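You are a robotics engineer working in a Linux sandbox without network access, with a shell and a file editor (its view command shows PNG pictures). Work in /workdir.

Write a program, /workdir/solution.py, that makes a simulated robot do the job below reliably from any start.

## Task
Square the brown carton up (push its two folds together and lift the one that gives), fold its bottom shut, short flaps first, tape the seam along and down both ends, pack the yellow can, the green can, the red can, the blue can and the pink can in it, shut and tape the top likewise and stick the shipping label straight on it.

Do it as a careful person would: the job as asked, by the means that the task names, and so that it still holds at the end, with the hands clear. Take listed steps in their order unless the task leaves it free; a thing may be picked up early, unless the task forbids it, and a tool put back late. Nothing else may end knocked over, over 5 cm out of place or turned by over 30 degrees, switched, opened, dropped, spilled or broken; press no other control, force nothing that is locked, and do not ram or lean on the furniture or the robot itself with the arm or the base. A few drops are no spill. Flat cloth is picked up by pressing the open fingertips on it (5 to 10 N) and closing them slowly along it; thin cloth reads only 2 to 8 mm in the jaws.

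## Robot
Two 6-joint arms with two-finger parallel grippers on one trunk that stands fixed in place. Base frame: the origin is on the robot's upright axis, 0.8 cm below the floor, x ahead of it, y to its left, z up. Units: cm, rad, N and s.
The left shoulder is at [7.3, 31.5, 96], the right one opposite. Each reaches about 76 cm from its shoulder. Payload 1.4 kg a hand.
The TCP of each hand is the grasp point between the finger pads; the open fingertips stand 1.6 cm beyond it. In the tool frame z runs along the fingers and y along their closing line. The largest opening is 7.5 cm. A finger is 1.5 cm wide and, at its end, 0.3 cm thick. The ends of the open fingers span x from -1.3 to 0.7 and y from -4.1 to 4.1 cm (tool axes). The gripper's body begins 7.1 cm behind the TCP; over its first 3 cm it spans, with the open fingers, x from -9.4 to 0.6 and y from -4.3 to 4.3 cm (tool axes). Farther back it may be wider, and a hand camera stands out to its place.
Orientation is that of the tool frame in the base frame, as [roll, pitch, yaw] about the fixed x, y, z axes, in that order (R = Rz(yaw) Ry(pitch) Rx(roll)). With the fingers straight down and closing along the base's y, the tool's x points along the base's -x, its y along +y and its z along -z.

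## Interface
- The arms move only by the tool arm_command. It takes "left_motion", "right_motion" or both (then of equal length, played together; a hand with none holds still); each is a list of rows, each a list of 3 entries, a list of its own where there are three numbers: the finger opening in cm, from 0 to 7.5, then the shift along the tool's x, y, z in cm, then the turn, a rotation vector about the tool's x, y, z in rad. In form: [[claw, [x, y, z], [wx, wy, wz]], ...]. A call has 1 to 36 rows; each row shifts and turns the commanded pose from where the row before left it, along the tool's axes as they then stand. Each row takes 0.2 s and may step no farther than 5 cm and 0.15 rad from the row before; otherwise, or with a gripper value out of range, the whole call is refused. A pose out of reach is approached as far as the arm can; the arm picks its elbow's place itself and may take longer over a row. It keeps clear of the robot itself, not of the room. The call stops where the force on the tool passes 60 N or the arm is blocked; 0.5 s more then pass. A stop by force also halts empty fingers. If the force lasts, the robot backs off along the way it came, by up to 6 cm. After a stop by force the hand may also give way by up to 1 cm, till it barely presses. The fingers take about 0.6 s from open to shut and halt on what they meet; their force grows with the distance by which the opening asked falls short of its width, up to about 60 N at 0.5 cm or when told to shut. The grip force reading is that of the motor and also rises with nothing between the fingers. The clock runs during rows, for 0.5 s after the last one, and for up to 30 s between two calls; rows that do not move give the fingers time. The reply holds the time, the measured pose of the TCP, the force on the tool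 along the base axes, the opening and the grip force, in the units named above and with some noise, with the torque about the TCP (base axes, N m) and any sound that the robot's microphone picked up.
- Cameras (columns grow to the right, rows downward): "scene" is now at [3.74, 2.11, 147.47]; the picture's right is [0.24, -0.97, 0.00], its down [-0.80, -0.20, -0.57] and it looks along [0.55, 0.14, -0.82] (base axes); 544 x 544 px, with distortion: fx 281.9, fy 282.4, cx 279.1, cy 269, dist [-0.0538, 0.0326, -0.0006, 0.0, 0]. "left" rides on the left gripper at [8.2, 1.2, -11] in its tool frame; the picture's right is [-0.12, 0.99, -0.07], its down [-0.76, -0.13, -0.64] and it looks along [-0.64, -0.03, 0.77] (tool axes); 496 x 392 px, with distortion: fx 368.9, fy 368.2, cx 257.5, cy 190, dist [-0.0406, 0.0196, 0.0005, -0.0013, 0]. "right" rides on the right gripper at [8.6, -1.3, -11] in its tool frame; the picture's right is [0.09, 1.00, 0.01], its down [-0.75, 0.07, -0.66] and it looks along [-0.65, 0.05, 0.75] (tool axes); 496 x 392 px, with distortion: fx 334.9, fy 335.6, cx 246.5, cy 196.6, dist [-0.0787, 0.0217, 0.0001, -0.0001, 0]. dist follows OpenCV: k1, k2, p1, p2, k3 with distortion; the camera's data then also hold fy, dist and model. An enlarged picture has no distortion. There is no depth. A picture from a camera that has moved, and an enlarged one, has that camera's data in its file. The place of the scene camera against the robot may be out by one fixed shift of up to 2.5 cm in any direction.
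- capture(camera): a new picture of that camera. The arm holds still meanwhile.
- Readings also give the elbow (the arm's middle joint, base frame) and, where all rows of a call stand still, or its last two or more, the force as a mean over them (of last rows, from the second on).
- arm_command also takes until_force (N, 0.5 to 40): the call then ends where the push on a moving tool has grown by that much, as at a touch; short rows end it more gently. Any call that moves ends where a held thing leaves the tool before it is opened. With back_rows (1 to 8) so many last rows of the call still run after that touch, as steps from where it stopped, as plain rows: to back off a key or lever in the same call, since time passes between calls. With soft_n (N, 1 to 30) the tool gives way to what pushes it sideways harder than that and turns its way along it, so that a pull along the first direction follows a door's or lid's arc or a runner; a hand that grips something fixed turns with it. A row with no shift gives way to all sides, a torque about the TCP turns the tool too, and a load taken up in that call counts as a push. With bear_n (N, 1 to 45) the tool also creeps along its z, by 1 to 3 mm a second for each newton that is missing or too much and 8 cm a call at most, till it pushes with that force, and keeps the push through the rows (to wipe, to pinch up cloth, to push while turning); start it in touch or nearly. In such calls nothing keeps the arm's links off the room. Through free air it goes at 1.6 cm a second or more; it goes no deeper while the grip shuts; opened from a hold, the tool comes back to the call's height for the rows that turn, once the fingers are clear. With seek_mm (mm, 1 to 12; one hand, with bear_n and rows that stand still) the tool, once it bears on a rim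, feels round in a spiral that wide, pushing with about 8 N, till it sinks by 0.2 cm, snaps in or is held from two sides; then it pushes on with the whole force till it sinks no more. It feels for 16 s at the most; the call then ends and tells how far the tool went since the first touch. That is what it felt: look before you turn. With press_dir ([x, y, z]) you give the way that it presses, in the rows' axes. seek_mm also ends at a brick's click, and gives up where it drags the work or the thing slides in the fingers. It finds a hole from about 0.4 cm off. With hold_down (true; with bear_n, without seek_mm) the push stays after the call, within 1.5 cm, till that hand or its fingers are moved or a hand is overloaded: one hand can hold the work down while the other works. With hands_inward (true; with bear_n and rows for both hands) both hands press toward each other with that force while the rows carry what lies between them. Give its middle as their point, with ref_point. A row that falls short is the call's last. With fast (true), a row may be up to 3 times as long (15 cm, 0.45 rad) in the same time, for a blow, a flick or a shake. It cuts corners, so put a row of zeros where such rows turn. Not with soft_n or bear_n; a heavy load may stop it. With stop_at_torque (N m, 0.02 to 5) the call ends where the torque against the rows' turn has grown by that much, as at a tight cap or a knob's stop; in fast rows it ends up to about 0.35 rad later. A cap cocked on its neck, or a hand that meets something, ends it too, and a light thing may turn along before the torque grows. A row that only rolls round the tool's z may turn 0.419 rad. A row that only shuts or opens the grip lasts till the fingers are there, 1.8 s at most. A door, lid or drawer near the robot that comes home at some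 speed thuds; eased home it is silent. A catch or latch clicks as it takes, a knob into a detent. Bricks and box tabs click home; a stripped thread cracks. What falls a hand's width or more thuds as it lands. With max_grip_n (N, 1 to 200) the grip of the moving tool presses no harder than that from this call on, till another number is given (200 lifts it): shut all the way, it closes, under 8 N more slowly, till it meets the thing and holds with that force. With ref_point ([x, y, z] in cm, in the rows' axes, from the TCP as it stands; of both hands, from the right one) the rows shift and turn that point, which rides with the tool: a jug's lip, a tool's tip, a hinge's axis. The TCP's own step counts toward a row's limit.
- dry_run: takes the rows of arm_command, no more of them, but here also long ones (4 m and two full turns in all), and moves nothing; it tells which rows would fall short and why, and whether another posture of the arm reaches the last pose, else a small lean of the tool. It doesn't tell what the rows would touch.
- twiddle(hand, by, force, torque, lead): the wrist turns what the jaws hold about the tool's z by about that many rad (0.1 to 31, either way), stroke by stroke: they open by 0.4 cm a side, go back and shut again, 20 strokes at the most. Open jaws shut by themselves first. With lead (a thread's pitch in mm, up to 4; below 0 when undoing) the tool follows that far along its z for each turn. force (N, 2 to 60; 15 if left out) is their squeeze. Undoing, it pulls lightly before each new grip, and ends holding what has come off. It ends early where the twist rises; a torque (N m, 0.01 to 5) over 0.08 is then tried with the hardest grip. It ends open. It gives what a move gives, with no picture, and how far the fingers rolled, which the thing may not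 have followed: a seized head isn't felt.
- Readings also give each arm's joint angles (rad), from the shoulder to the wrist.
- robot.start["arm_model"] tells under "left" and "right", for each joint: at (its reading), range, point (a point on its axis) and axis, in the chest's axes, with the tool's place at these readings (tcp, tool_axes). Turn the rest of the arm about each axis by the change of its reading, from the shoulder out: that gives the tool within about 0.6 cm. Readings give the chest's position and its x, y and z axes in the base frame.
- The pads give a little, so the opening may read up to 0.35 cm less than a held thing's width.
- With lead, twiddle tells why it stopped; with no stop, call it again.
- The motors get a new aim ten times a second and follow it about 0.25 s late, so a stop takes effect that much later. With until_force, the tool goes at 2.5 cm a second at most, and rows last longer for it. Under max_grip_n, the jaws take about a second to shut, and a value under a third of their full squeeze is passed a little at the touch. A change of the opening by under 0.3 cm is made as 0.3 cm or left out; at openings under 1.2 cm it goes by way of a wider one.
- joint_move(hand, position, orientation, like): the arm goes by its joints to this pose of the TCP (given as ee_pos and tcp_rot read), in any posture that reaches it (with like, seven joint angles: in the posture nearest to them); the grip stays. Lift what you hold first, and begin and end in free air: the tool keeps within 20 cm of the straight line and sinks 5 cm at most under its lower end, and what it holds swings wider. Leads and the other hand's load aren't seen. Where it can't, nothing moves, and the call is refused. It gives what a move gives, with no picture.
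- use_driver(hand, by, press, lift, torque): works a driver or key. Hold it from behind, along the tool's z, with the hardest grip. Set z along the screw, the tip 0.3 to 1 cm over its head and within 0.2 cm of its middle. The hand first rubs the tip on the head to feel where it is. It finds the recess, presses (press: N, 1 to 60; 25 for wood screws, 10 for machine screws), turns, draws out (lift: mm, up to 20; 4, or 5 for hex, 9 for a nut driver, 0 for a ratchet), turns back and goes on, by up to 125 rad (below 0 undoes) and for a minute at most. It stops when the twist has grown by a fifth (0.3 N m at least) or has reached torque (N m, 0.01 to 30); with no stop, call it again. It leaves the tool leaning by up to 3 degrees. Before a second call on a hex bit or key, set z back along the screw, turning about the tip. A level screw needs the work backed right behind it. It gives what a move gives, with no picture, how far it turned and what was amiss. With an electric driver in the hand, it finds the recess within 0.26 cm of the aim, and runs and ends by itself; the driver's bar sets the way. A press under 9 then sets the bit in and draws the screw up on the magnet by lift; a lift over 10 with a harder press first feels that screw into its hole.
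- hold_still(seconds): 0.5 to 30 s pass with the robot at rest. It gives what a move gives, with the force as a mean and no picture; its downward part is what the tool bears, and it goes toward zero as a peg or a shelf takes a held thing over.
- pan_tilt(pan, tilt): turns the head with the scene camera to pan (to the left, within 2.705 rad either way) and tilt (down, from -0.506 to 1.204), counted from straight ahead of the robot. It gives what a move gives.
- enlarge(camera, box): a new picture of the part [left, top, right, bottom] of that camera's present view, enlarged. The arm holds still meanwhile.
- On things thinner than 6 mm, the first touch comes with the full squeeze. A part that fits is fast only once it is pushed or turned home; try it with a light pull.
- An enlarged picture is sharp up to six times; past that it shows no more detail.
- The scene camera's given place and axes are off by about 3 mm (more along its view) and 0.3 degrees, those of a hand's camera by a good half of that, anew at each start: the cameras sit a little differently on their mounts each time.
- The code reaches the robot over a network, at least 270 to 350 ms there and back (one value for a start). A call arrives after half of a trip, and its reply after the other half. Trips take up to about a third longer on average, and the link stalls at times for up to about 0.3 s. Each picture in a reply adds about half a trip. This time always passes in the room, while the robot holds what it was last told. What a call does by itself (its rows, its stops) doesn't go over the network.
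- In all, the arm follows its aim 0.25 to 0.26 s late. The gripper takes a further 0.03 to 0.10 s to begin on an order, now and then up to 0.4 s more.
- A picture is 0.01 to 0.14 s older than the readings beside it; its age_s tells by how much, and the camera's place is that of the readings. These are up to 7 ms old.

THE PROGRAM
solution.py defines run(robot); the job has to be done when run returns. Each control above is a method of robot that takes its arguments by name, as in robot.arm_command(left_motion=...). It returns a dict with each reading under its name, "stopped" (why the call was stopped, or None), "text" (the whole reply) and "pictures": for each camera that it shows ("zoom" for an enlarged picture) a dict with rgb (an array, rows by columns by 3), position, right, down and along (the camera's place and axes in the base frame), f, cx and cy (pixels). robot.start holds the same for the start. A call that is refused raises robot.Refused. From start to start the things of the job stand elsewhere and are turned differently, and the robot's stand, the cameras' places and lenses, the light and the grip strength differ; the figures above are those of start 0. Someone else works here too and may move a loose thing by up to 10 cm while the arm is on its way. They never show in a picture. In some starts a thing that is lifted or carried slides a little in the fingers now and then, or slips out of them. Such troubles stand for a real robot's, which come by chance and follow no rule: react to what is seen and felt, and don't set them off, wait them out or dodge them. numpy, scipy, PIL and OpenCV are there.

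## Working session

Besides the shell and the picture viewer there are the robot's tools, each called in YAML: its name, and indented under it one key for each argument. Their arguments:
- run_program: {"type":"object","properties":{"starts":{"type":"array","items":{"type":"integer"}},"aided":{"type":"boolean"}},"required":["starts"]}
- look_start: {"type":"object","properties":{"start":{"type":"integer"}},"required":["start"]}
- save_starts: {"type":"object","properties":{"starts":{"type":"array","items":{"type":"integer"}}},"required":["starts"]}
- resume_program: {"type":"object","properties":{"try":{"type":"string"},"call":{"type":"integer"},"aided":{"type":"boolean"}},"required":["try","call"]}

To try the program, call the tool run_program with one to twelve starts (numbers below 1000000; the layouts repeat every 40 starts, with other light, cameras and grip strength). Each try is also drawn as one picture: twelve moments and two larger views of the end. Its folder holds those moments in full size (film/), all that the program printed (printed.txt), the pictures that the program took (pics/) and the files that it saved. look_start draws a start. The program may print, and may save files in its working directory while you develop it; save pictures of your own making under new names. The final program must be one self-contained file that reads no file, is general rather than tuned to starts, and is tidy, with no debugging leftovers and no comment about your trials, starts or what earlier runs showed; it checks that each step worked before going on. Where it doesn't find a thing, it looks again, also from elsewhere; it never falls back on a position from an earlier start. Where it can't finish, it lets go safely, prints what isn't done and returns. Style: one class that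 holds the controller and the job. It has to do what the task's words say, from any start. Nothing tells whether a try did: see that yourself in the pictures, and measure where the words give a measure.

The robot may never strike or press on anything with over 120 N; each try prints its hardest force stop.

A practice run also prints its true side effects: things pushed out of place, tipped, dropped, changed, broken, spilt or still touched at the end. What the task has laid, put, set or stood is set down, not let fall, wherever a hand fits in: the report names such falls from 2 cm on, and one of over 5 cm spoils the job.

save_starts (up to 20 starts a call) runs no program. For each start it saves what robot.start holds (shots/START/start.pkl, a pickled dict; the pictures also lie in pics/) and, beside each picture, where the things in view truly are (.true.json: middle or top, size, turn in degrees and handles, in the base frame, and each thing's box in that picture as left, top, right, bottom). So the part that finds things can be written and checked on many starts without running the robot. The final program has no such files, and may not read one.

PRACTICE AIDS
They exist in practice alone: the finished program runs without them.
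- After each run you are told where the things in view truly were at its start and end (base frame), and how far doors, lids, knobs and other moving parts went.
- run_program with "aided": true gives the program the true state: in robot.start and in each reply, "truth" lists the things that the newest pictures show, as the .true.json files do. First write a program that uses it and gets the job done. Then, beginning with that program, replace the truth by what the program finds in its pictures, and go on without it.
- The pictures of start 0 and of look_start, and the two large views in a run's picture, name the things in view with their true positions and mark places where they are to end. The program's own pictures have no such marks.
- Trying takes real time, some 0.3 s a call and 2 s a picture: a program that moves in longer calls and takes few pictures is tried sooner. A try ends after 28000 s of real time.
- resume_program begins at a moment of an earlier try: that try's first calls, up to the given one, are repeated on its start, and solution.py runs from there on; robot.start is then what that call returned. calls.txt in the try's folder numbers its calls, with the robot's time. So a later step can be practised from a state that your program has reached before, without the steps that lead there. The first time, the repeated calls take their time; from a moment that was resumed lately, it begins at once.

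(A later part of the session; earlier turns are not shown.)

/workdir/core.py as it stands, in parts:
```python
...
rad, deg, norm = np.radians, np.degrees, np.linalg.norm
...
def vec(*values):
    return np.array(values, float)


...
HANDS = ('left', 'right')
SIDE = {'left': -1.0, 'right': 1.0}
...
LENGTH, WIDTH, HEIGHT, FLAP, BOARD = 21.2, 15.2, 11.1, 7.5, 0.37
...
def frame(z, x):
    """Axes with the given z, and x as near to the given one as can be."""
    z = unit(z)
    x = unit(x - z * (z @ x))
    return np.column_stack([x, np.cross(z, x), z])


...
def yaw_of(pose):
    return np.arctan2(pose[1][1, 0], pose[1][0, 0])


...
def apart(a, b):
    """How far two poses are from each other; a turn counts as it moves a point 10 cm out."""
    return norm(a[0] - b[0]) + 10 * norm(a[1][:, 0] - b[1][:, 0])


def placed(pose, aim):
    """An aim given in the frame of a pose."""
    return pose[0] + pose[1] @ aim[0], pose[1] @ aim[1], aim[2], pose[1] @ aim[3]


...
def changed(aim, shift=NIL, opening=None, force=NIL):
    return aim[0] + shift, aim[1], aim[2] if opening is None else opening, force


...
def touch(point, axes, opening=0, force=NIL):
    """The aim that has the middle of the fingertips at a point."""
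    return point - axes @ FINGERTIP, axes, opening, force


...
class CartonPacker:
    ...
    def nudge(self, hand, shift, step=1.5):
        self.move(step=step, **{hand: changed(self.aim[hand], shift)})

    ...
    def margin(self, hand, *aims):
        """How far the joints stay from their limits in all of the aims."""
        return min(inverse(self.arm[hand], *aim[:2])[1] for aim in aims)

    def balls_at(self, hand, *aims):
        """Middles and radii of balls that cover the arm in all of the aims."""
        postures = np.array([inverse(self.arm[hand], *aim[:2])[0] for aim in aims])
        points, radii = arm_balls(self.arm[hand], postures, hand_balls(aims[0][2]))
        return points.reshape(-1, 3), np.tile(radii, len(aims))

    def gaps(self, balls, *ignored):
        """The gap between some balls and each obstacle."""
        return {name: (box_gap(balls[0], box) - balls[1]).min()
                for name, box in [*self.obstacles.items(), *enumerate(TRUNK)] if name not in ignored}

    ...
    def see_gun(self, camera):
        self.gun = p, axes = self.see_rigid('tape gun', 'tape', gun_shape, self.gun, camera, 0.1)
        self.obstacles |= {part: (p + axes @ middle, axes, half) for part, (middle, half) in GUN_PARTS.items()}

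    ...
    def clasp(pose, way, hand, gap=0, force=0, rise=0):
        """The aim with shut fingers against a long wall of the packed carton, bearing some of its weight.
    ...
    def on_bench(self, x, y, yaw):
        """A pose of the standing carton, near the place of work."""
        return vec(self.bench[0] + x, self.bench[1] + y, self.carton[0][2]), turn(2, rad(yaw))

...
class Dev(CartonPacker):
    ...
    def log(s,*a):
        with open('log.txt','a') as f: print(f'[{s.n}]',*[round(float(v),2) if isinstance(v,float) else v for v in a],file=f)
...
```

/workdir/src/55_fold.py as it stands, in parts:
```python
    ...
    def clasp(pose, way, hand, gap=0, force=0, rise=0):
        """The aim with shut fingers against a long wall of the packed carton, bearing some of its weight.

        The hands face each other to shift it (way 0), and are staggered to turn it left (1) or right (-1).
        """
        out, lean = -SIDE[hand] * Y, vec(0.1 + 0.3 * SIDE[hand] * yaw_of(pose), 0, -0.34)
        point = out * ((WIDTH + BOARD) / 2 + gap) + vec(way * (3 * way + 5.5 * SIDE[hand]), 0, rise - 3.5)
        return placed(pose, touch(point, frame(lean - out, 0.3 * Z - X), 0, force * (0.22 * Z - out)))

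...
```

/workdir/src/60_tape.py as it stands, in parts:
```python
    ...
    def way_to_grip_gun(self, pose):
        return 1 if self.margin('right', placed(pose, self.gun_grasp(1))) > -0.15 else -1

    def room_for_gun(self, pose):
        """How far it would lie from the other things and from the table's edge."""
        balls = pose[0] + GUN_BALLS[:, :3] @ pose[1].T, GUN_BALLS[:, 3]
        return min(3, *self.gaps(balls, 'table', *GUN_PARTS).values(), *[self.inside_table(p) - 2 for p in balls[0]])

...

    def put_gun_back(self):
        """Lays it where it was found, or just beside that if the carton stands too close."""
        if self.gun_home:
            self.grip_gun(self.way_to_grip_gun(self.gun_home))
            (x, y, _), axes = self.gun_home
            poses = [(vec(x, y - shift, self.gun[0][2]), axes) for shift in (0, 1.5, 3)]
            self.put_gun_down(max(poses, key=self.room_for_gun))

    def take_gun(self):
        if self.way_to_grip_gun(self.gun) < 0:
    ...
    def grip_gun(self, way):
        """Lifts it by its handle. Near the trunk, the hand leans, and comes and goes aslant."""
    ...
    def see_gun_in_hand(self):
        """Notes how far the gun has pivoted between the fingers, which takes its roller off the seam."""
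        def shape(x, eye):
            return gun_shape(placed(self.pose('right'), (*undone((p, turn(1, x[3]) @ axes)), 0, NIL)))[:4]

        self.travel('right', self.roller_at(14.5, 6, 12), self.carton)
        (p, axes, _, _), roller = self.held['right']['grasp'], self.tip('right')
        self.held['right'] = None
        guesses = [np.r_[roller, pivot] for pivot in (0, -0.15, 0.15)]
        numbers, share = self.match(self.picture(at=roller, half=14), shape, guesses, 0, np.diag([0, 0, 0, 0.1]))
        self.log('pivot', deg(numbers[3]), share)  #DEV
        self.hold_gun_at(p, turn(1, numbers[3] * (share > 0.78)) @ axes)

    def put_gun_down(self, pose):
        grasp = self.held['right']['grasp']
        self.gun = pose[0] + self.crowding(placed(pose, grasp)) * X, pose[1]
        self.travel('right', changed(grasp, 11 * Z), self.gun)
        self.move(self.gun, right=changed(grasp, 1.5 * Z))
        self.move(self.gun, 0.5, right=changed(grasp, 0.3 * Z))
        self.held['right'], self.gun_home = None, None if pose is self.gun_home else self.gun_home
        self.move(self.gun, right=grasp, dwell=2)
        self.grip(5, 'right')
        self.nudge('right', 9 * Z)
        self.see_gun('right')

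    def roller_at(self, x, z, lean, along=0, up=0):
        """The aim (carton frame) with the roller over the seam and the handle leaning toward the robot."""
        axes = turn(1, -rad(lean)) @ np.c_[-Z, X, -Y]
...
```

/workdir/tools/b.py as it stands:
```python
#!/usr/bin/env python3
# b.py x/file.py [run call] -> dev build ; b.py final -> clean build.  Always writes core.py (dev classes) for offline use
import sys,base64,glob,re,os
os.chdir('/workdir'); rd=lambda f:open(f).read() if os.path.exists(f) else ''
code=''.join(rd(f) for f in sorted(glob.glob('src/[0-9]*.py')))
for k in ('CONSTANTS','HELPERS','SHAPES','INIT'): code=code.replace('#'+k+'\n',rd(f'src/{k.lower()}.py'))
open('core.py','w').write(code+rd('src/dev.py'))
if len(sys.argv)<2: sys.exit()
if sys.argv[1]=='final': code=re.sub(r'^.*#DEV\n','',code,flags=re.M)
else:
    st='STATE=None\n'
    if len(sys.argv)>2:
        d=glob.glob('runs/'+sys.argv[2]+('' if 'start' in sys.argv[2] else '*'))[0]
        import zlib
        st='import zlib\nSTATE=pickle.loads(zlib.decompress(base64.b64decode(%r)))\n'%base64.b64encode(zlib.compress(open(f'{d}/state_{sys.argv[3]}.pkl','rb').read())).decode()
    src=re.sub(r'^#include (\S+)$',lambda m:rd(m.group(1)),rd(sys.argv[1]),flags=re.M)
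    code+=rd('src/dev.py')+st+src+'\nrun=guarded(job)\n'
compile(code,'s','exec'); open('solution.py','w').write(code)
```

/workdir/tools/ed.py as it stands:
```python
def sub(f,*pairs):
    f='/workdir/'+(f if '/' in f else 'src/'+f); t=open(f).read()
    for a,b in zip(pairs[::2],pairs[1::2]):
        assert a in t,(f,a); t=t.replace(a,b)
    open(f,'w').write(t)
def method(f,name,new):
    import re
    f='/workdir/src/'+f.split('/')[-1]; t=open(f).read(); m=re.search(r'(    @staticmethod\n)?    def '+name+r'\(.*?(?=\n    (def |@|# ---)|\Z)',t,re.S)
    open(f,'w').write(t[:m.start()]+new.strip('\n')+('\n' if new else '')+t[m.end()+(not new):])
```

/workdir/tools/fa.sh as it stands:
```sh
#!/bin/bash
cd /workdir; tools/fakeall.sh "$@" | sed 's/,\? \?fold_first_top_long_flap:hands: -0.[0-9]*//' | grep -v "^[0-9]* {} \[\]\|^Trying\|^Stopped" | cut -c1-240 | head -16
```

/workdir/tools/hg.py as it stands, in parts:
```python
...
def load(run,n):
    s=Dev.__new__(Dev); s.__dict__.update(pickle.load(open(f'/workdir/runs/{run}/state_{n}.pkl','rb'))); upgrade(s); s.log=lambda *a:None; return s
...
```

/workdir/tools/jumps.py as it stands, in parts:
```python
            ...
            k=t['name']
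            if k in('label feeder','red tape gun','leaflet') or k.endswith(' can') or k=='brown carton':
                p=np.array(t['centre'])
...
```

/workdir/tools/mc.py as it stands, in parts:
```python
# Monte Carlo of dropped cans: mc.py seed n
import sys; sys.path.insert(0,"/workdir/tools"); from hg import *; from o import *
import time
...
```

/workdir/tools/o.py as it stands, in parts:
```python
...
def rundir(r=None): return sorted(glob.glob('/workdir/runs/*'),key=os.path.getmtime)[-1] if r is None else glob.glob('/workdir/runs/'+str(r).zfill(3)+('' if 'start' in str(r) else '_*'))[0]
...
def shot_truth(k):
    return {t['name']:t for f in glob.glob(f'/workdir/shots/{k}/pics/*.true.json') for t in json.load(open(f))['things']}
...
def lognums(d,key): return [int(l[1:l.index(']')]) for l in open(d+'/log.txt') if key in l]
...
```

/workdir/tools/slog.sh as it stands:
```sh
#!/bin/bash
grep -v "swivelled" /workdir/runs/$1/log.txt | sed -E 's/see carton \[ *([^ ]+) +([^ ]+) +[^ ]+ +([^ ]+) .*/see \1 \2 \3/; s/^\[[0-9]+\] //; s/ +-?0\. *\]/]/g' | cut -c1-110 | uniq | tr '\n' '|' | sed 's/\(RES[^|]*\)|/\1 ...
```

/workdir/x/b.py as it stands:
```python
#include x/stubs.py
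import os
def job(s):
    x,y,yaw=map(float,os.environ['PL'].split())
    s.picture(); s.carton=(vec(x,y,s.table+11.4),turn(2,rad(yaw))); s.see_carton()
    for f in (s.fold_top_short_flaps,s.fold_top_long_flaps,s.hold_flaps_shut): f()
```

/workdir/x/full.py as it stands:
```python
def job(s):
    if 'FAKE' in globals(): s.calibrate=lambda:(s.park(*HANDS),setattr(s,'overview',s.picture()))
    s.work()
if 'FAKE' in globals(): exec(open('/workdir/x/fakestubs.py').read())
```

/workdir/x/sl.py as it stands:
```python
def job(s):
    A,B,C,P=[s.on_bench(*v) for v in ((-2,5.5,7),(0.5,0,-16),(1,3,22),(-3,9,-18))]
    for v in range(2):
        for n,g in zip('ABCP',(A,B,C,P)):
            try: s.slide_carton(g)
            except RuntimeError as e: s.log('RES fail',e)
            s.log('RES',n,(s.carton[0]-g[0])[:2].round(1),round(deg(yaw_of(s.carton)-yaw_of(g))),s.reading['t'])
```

View /tmp/m.jpg

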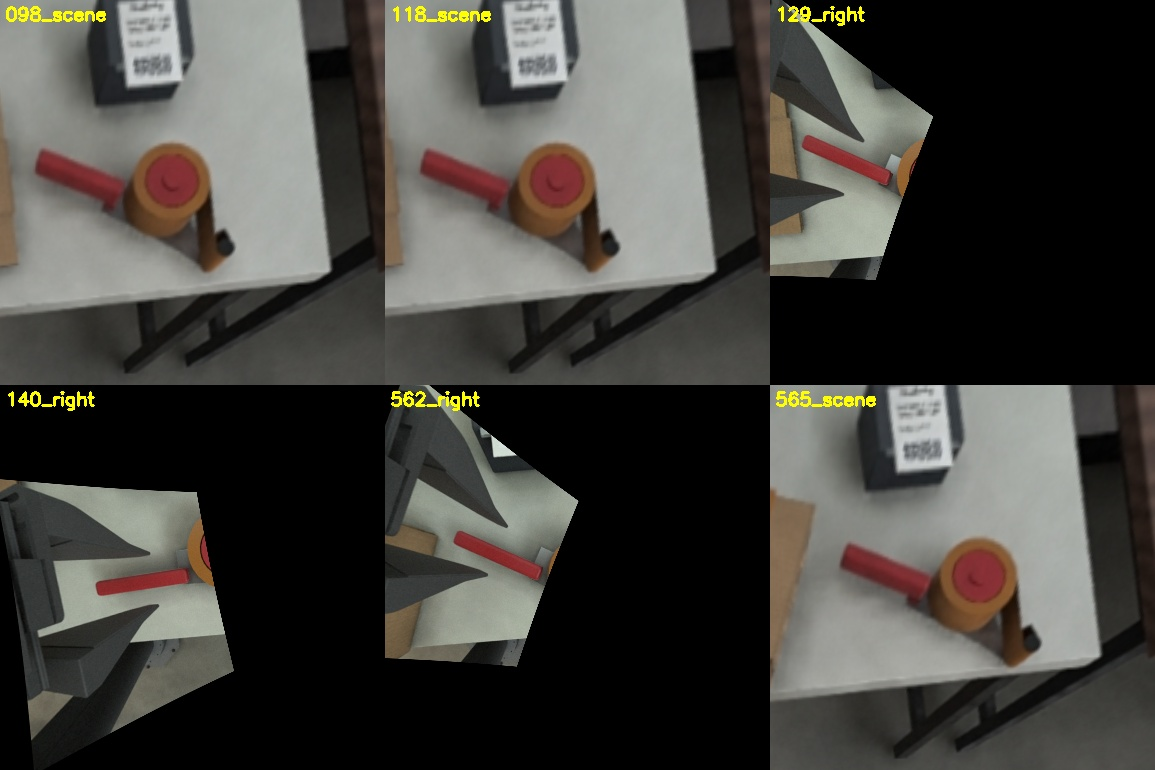

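```bash
cd /workdir && python3 - <<'EOF'
import sys; sys.path.insert(0,'tools')
from ed import *
method('src/60_tape.py','put_gun_back','''    def put_gun_back(self):
        """Lays it where it was found, or just beside that if the carton stands too close."""
        for slack in (2.5, 3.4, 4):
            if self.gun_home and apart(self.gun, self.gun_home) > slack:
                self.grip_gun(self.way_to_grip_gun(self.gun_home))
                (x, y, _), axes = self.gun_home
                poses = [(vec(x, y - shift, self.gun[0][2]), axes) for shift in (0, 0.7, 1.4, 2.1)]
                self.put_gun_down(max(poses, key=lambda pose: min(self.room_for_gun(pose), 0.7)))
''')
sub('src/60_tape.py',"""        self.held['right'], self.gun_home = None, None if pose is self.gun_home else self.gun_home
""","""        self.held['right'] = None
""","""        self.nudge('right', 9 * Z)
        self.see_gun('right')
""","""        self.nudge('right', 9 * Z)
        self.see_gun('right')
        if apart(self.gun, self.gun_home) < 1.3:
            self.gun_home = None
""")
EOF
python3 - <<'EOF'
import glob,re,numpy as np
for d in sorted(glob.glob('/workdir/runs/10[67]_*')+glob.glob('/workdir/runs/114_*')):
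    v=[np.array(m.split(),float) for m in re.findall(r'see tape gun \[([^\]]*)\]',open(d+'/log.txt').read())][1:]
    print(d[-12:],' '.join('%.1f/%d'%(np.hypot(*(a-v[0])[:2]),(a[3]-v[0][3]+180)%360-180) for a in v[1:]),'home',v and v[0][[0,1,3]])
EOF
```

```text
106_start240 9.8/-60 9.6/-60 9.7/-59 9.8/-59 10.0/-59 10.4/-58 0.1/1 home [ 46.9 -33.7 -20. ]
106_start241 60.4/66 60.6/66 home [ 79.6   7.3 225. ]
106_start243 0.6/-1 0.7/-2 1.0/-1 home [  46.7  -29.2 -121. ]
106_start244 0.4/-1 0.4/-1 0.7/-1 home [ 37.2 -39.6 -71. ]
106_start245 0.2/0 0.2/0 0.6/1 home [ 31.6 -39.4 -80. ]
106_start246 0.1/0 0.2/0 0.8/0 home [ 33.1 -36.8 -83. ]
106_start247 9.0/18 9.3/18 9.8/19 9.8/18 10.1/18 10.1/17 3.1/0 home [  49.2  -25.1 -113. ]
106_start248 0.1/0 0.1/0 0.6/0 home [ 34.7 -34.  -87. ]
106_start249 3.4/0 2.5/0 3.2/-1 3.1/-1 3.0/0 home [ 37.9 -36.  -70. ]
106_start250 0.6/0 0.6/0 1.2/0 home [ 27.9 -35.4 -87. ]
106_start251 49.7/-135 49.6/-135 49.8/-135 50.2/-135 home [70.1 -4.1 60. ]
106_start252 61.6/53 62.8/53 62.5/53 63.6/53 home [ 73.4  10.6 225. ]
107_start253 52.8/-161 53.5/-161 53.4/-161 54.5/-161 home [81.3 12.4 60. ]
107_start254 0.4/-1 home [ 34.8 -34.6 -93. ]
107_start255 0.4/0 0.3/0 0.4/0 home [ 53.3 -41.4 -67. ]
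107_start257 0.5/1 home [ 42.4 -34.4 -89. ]
107_start258 57.2/50 58.3/50 57.8/50 home [ 79.9  -9.6 210. ]
107_start259 57.3/137 56.8/138 56.8/138 58.6/142 58.6/141 home [ 76.2 -12.  135. ]
107_start260 0.7/0 0.6/0 1.3/-1 home [ 38.7 -35.3 -88. ]
107_start267 0.4/0 0.4/0 0.9/0 home [ 42.8 -42.6 -67. ]
107_start268 0.3/0 0.4/0 0.5/0 home [ 40.2 -48.6 -92. ]
107_start272 1.3/0 1.2/0 1.9/0 home [  25.5  -35.9 -102. ]
107_start274 1.1/1 1.1/1 1.5/2 home [ 31.2 -37.4 -67. ]
107_start281 0.4/0 0.4/0 0.9/0 home [ 35.1 -34.4 -67. ]
114_start296 8.3/33 8.1/33 6.4/34 6.7/38 7.1/37 7.1/37 7.6/37 7.5/36 8.4/39 1.2/1 home [  49.1  -25.8 -112. ]
114_start301 0.9/0 0.9/0 1.9/1 home [  30.4  -48.2 -108. ]
114_start311 3.5/-4 3.4/-4 3.7/-4 home [ 32.  -36.3 -49. ]
114_start316  home []
114_start317 0.6/0 0.7/0 1.4/0 home [ 47.1 -32.7 -64. ]
114_start318 5.4/-36 5.4/-36 5.6/-36 5.7/-36 5.9/-36 5.9/-36 0.3/1 home [ 39.9 -40.7 -44. ]
114_start319 0.3/0 0.4/0 0.5/-1 home [ 41.1 -44.7 -77. ]
```

```bash
cd /workdir && python3 - <<'EOF'
import sys; sys.path.insert(0,'tools')
from ed import *
method('src/60_tape.py','put_gun_back','''    def put_gun_back(self):
        """Lays it where it was found, or just beside that if the carton stands too close."""
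        p, axes = home = self.gun_home or self.gun
        for slack in (3.7, 3.8, 4.2):
            if norm(self.gun[0] - p) > slack or self.gun[1][:, 0] @ axes[:, 0] < np.cos(rad(15)):
                self.grip_gun(self.way_to_grip_gun(home))
                poses = [(vec(p[0], p[1] - shift, self.gun[0][2]), axes) for shift in (0, 0.7, 1.4, 2.1)]
                self.put_gun_down(max(poses, key=lambda pose: min(self.room_for_gun(pose), 0.7)))
''')
EOF
python3 tools/b.py x/full.py && time tools/fa.sh $(seq 0 39)
```

```text
1 {go_to_can:body: -0.16, take_can:body: -1.02} [] press_label  t 872.05
2 {slide_flat_carton:lean: -22.0, slide_flat_carton:body: 0.0, grip_gun:body: -5.39, put_gun_down:body: -4.9, take_label:body: -1.38} [] press_label  t 1004.05
7 {open_carton:red: -1.2} [] press_label  t 915.7
16 {open_carton:gun handle: -0.3} [] press_label  t 925.8
33 {open_carton:pink: -0.12} [] press_label  t 903.85
37 {push_carton:feeder: -2.49} [] press_label  t 913.9
real	5m32.798s
user	10m26.994s
sys	0m3.648s
```

```bash
cd /workdir && cat tools/fakeall.sh; cat > /tmp/c.py <<'EOF'
import sys; sys.path.insert(0,"/workdir/tools"); from hg import *; from o import *
s=load('114_start317',lognums(rundir('114_start317'),'CHECKPOINT lay_label')[0])
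print(s.bench,s.label[0],deg(yaw_of(s.label)),s.gun[0])
P,A,B,C=[s.on_bench(*v) for v in ((-3,9,-18),(-1.3,5.5,7),(0.5,0,-16),(1,3,22))]
for n,p in zip('PABC',(P,A,B,C)):
  o=[]
  for back in (0,2,4,6,8.5):
    a=[changed(s.clasp(p,1,'right',g,0,r),-back*p[1][:,0]) for g,r in ((0,0),(1.7,0))]
    l=[changed(s.clasp(p,1,'left',g,0,r),-back*p[1][:,0]) for g,r in ((0,0),(3,3))]
    o.append('%.1f/%.2f'%(s.gaps(s.balls_at('right',*a))['feeder'],s.margin('left',*l)))
  print(n,*o)
for k in range(40):
    t=shot_truth(k).get('label feeder')
    if t and t['centre'][1]>-36: print(k,t['centre'],t['yaw'],end='; ')
EOF
python3 /tmp/c.py; grep -h "plan" runs/10[4-7]_*/log.txt runs/114_*/log.txt -H | sed 's/runs.//; s/.log.txt:\[[0-9]*\] plan//' | cut -c1-60 | paste - - -
```

```text
#!/bin/bash
cd /workdir; echo "$@" | tr ' ' '\n' | xargs -P2 -I{} python3 tools/fake.py 078 {} | grep -v "^The carton" | tr -d "'" | sed 's/stick_label//; s/RuntimeError://; s/FAILED//'
[43.27  0.   74.47] [ 62.54 -17.82  81.97] 27.335746252641663 [ 47.44 -34.06  77.37]
P 3.8/0.03 5.6/0.06 7.4/0.08 9.3/0.10 11.7/0.12
A -2.6/0.29 -2.5/0.29 -1.7/0.29 0.1/0.29 2.6/0.29
B 2.1/0.28 3.4/0.28 4.8/0.28 6.0/0.28 7.7/0.28
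C -2.4/0.45 -2.4/0.45 -2.5/0.37 -2.5/0.27 -2.5/0.13
3 [67.0, -17.0, 77.9] -91.0; 13 [68.3, -19.8, 77.8] -66.0; 20 [54.6, -24.0, 77.2] -68.0; 26 [60.9, -34.2, 77.6] -102.0; 36 [54.3, -32.1, 76.9] -103.0; 37 [64.5, -16.6, 78.1] -62.0; 106_start240 [42.04 -0.03 86.43] -11.12 -1 30	106_start243 [42.   6.  85.7] 22.0 -1 30	106_start244 [41.71 -0.53 84.78] -14.01 -1 38
106_start244 [41.65 -0.7  84.78] -14.11 -1 38	106_start244 [41.71 -0.76 84.78] -14.42 -1 38	106_start245 [41.6   0.19 84.6 ] -14.83 -1 30
106_start246 [41.46 -0.25 85.95] -12.49 -1 30	106_start247 [43.71  0.05 84.59] -16.17 -1 30	106_start248 [41.59  0.18 86.3 ] -15.93 -1 38
106_start249 [42.12 -0.06 84.93] -12.12 -1 30	106_start250 [42.    3.   86.29] 22.0 1 30	106_start251 [41.72  0.   84.58] -14.97 -1 30
106_start252 [41.56  0.09 85.52] -15.38 -1 30	107_start253 [41.25  0.09 85.41] -16.52 -1 30	107_start255 [42.27  0.37 86.29] -12.84 -1 30
107_start260 [41.9  -0.23 84.95] -11.87 -1 30	107_start267 [42.62  0.1  85.33] -13.25 -1 30	107_start268 [43.64 -0.27 84.69] -14.73 -1 30
107_start272 [42.    3.   85.45] 22.0 1 30	107_start274 [42.    3.   85.81] 22.0 1 30	107_start281 [42.15  0.06 85.84] -15.04 -1 30
114_start296 [43.3   0.44 86.42] -14.52 -1 30	114_start301 [42.    3.   85.79] 22.0 1 30	114_start311 [41.59  0.09 84.84] -13.8 -1 30
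114_start317 [44.29 -0.07 85.94] -14.97 -1 30	114_start318 [41.62  0.05 86.19] -11.15 -1 30	114_start319 [42.    3.   86.49] 22.0 1 30
```

```bash
cd /workdir && cat > /tmp/c.py <<'EOF'
import sys; sys.path.insert(0,"/workdir/tools"); from hg import *; from o import *
s=load('114_start317',lognums(rundir('114_start317'),'CHECKPOINT lay_label')[0])
def clasp(pose, way, hand, gap, rise, roll, tilt, h):
    out, lean = -SIDE[hand] * Y, vec(0.1 + 0.3 * SIDE[hand] * yaw_of(pose), 0, -tilt)
    point = out * ((WIDTH + BOARD) / 2 + gap) + vec(way * (3 * way + 5.5 * SIDE[hand]), 0, rise - h)
    return placed(pose, touch(point, frame(lean - out, roll * Z - X), 0))
for roll,tilt,h in ((0.3,0.34,3.5),(0,0.34,3.5),(-0.15,0.34,3.5),(0,0.4,3),(-0.1,0.4,3),(-0.1,0.45,3),(0,0.5,3)):
  o=[]
  for v in ((-3,9,-18),(-1.3,5.5,7),(0.5,0,-16),(1,3,22)):
    r=[]
    for hand in HANDS:
      A=[clasp(s.on_bench(v[0]+dx,*v[1:]),w,hand,g,z,roll,tilt,h) for w in (0,1,-1) for dx in (0,-2.3) for g,z in ((0,0),(1.7,0),(3,3))]
      g=s.gaps(s.balls_at(hand,*A)); r+=['%5.2f'%s.margin(hand,*A)]
    o.append(' '.join(r)+' t%.1f f%.1f'%(g['table'],g['feeder']))
  print(roll,tilt,h,' | '.join(o))
EOF
python3 /tmp/c.py
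```

```text
0.3 0.34 3.5 -0.33  0.25 t4.9 f3.8 |  0.29  0.33 t5.0 f-2.6 | -0.12  0.39 t4.9 f2.1 |  0.37 -0.52 t5.1 f-2.5
0 0.34 3.5 -0.34  0.30 t6.6 f3.2 |  0.29  0.34 t6.6 f-0.8 | -0.12  0.39 t6.6 f1.9 |  0.38 -0.52 t6.6 f-0.6
-0.15 0.34 3.5 -0.34  0.33 t6.8 f3.4 |  0.29  0.34 t6.9 f0.2 | -0.11  0.40 t6.8 f2.0 |  0.38 -0.51 t6.9 f-0.4
0 0.4 3 -0.29  0.45 t7.7 f3.6 |  0.35  0.38 t7.7 f0.3 | -0.12  0.44 t7.7 f2.3 |  0.43 -0.51 t7.6 f0.3
-0.1 0.4 3 -0.29  0.46 t7.8 f3.8 |  0.35  0.39 t7.8 f1.0 | -0.11  0.44 t7.8 f2.5 |  0.43 -0.51 t7.7 f0.4
-0.1 0.45 3 -0.26  0.48 t7.8 f4.0 |  0.39  0.43 t7.8 f1.4 | -0.11  0.48 t7.8 f2.7 |  0.47 -0.50 t7.7 f0.8
0 0.5 3 -0.22  0.49 t7.8 f4.1 |  0.43  0.46 t7.9 f1.3 | -0.12  0.52 t7.8 f2.8 |  0.50 -0.51 t7.7 f1.1
```

```bash
cd /workdir && python3 - <<'EOF'
import sys; sys.path.insert(0,'tools')
from ed import *
sub('src/55_fold.py',"yaw_of(pose), 0, -0.34)","yaw_of(pose), 0, -0.42)","0, rise - 3.5)","0, rise - 3.1)","frame(lean - out, 0.3 * Z - X)","frame(lean - out, -0.1 * Z - X)")
EOF
python3 tools/b.py x/sl.py 114_start301 396
```

```text
(no output)
```

resume_program:
  try: "114_start301"
  call: 396

```text
start 301: the program ran to its end; ended at 997 s after 101 calls; force stops 0; side effects: none; picture: runs/125_start301/film.png
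truly, at the start (base frame, cm): brown carton middle [44.3, 0.0, 74.3], turned -87.0 degrees; yellow can middle [47.8, 37.5, 78.3], turned 66.0 degrees; brown carton inside top [39.4, -0.3, 82.0], turned -87.0 degrees; green can middle [38.0, 26.4, 78.3], turned 153.0 degrees; red can middle [42.8, 17.5, 78.3], turned 177.0 degrees; blue can middle [63.1, 26.8, 78.3], turned 140.0 degrees; pink can middle [30.6, 20.7, 78.3], turned 64.0 degrees; brown carton back bottom flap middle [35.8, -15.5, 75.2], turned to 0.0 degrees (shut 90.0, open 0.0); brown carton front bottom flap middle [35.0, -0.5, 74.3], turned to 0.0 degrees (shut 90.0, open 0.0); brown carton left bottom flap middle [35.2, 2.5, 74.9], turned to 0.0 degrees (shut 90.0, open 0.0); brown carton back wall middle [45.2, -15.0, 75.2], turned to 178.0 degrees (shut 90.0, open 0.0); brown carton left wall middle [44.2, 3.0, 74.9], turned to 2.0 degrees (shut 90.0, open 0.0); brown carton back top flap middle [54.5, -14.5, 75.2], turned to 0.0 degrees (shut 90.0, open 0.0); brown carton front top flap middle [53.7, 0.5, 74.3], turned to 0.0 degrees (shut 90.0, open 0.0); brown carton left top flap middle [53.2, 3.5, 74.9], turned to 0.0 degrees (shut 90.0, open 0.0)
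truly, at the end (base frame, cm): brown carton middle [39.6, 0.7, 79.8], turned 163.0 degrees; yellow can middle [46.1, 3.2, 79.0], turned 110.0 degrees; brown carton inside top [41.8, 8.0, 74.9], turned 163.0 degrees; green can middle [40.0, 4.7, 78.8], turned -32.0 degrees; red can middle [33.3, 7.0, 79.0], turned 53.0 degrees; blue can middle [45.0, 11.6, 79.0], turned -158.0 degrees; pink can middle [38.1, 13.0, 79.0], turned -43.0 degrees; brown carton back top flap middle [43.4, 15.6, 89.2], turned to -0.4 degrees (shut 90.0, open 0.0); brown carton front top flap middle [39.6, 0.7, 89.2], turned to 0.4 degrees (shut 90.0, open 0.0); brown carton back wall middle [43.4, 15.6, 79.8], turned to 92.6 degrees (shut 90.0, open 0.0); brown carton right top flap middle [31.3, 11.2, 88.8], turned to -0.2 degrees (shut 90.0, open 0.0); brown carton back bottom flap middle [42.3, 11.9, 74.3], turned to 90.0 degrees (shut 90.0, open 0.0); brown carton right wall middle [31.3, 11.2, 79.8], turned to 87.4 degrees (shut 90.0, open 0.0); brown carton front bottom flap middle [40.7, 4.3, 74.3], turned to 90.0 degrees (shut 90.0, open 0.0); brown carton left top flap middle [51.7, 5.0, 88.8], turned to -0.2 degrees (shut 90.0, open 0.0); brown carton left wall middle [51.7, 5.1, 79.8], turned to 87.4 degrees (shut 90.0, open 0.0)
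truly, parts that move: brown carton back bottom flap turns from 90 (shut) to 0 (open) degrees: 0 at the start, 0 to 90.2 on the way, 90 at the end; brown carton front bottom flap turns from 90 (shut) to 0 (open) degrees: 0 at the start, 0 to 90.2 on the way, 90 at the end; brown carton left bottom flap turns from 90 (shut) to 0 (open) degrees: 0 at the start, 0 to 89.9 on the way, 89.7 at the end; brown carton back wall turns from 90 (shut) to 0 (open) degrees: 178 at the start, 92.6 to 178 on the way, 92.6 at the end; brown carton left wall turns from 90 (shut) to 0 (open) degrees: 2 at the start, 2 to 87.4 on the way, 87.4 at the end; brown carton back top flap turns from 90 (shut) to 0 (open) degrees: 0 at the start, -0.4 to 0 on the way, -0.4 at the end; brown carton front top flap turns from 90 (shut) to 0 (open) degrees: 0 at the start, 0 to 0.5 on the way, 0.4 at the end; brown carton left top flap turns from 90 (shut) to 0 (open) degrees: 0 at the start, -0.2 to 0 on the way, -0.2 at the end
```

```bash
cd /workdir && tools/slog.sh 125_start301 | sed 's/short [^|]*|/s|/g'
```

```text
see 37.8 8.6 -18.|way 1.0 3.5|s|s|s|see 35.8 4.6 -8.|see 35.7 4.6 -8.|way 1.0 6.5|s|see 36.5 5.5 4.|RES A [-2.5] -3 839.2
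see 36.5 5.5 4.|way 0 12.0|s|s|see 39.1 1.1 -18.|see 39.1 1. -18.|way 0 12.0|s|s|see 39. 1. -18.|way 0 12.0|s|s|see 39.2 1. -18.|RES B [-2.4  1. ] -2 879.9
see 39. 1. -18.|way 1.0 6.5|s|see 41.2 2.9 17.|RES C [-0.8 -0.1] -5 893.4
see 41.2 2.9 17.|way -1.0 6.5|s|s|see 39.2 8.5 -17.|RES P [ 1.1 -0.5] 1 908.9
see 39.2 8.5 -17.|way 1.0 6.5|s|see 38.9 5.6 6.|RES A [-0.1  0.1] -1 921.6
see 38.9 5.6 6.|way 0 12.0|s|s|s|see 41.5 0.3 -19.|RES B [-0.   0.3] -3 938.9
see 41.5 0.4 -19.|way 1.0 6.5|s|see 42. 3.1 19.|RES C [0.  0.1] -3 952.1
see 42. 3.1 19.|way -1.0 6.5|s|see 40.8 8.2 -17.|way 0 12.0|s|s|see 40.8 8.3 -17.|see 40.7 8.3 -17.|way 0 12.0|s|s|see 40.6 8.4 -16.|RES P [ 2.6 -0.6] 2 996.7
CHECKPOINT end t 996.7|
```

```bash
cd /workdir && python3 - <<'EOF'
import sys; sys.path.insert(0,'tools')
from ed import *
sub('src/55_fold.py',"""        out, lean = -SIDE[hand] * Y, vec(0.1 + 0.3 * SIDE[hand] * yaw_of(pose), 0, -0.42)
""","""        tilt, roll, depth = (0.42, -0.1, 3.1) if way else (0.34, 0.3, 3.5)
        out, lean = -SIDE[hand] * Y, vec(0.1 + 0.3 * SIDE[hand] * yaw_of(pose), 0, -tilt)
""","0, rise - 3.1)","0, rise - depth)","-0.1 * Z - X)","roll * Z - X)")
EOF
python3 tools/b.py x/full.py && tools/fa.sh 37 3 13 20 21 16 10 32 34 39; python3 tools/b.py final && awk 'length>120' solution.py | wc -l; grep -c "DEV" solution.py; python3 -m pyflakes solution.py 2>&1 | head; python3 tools/b.py x/full.py
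```

```text
37 {fold_top_short_flaps:hands: -0.27} [] press_label  t 907.45
16 {open_carton:gun handle: -0.3, fold_top_short_flaps:hands: -0.21} [] press_label  t 925.8
0
0
python3.13: No module named pyflakes
```

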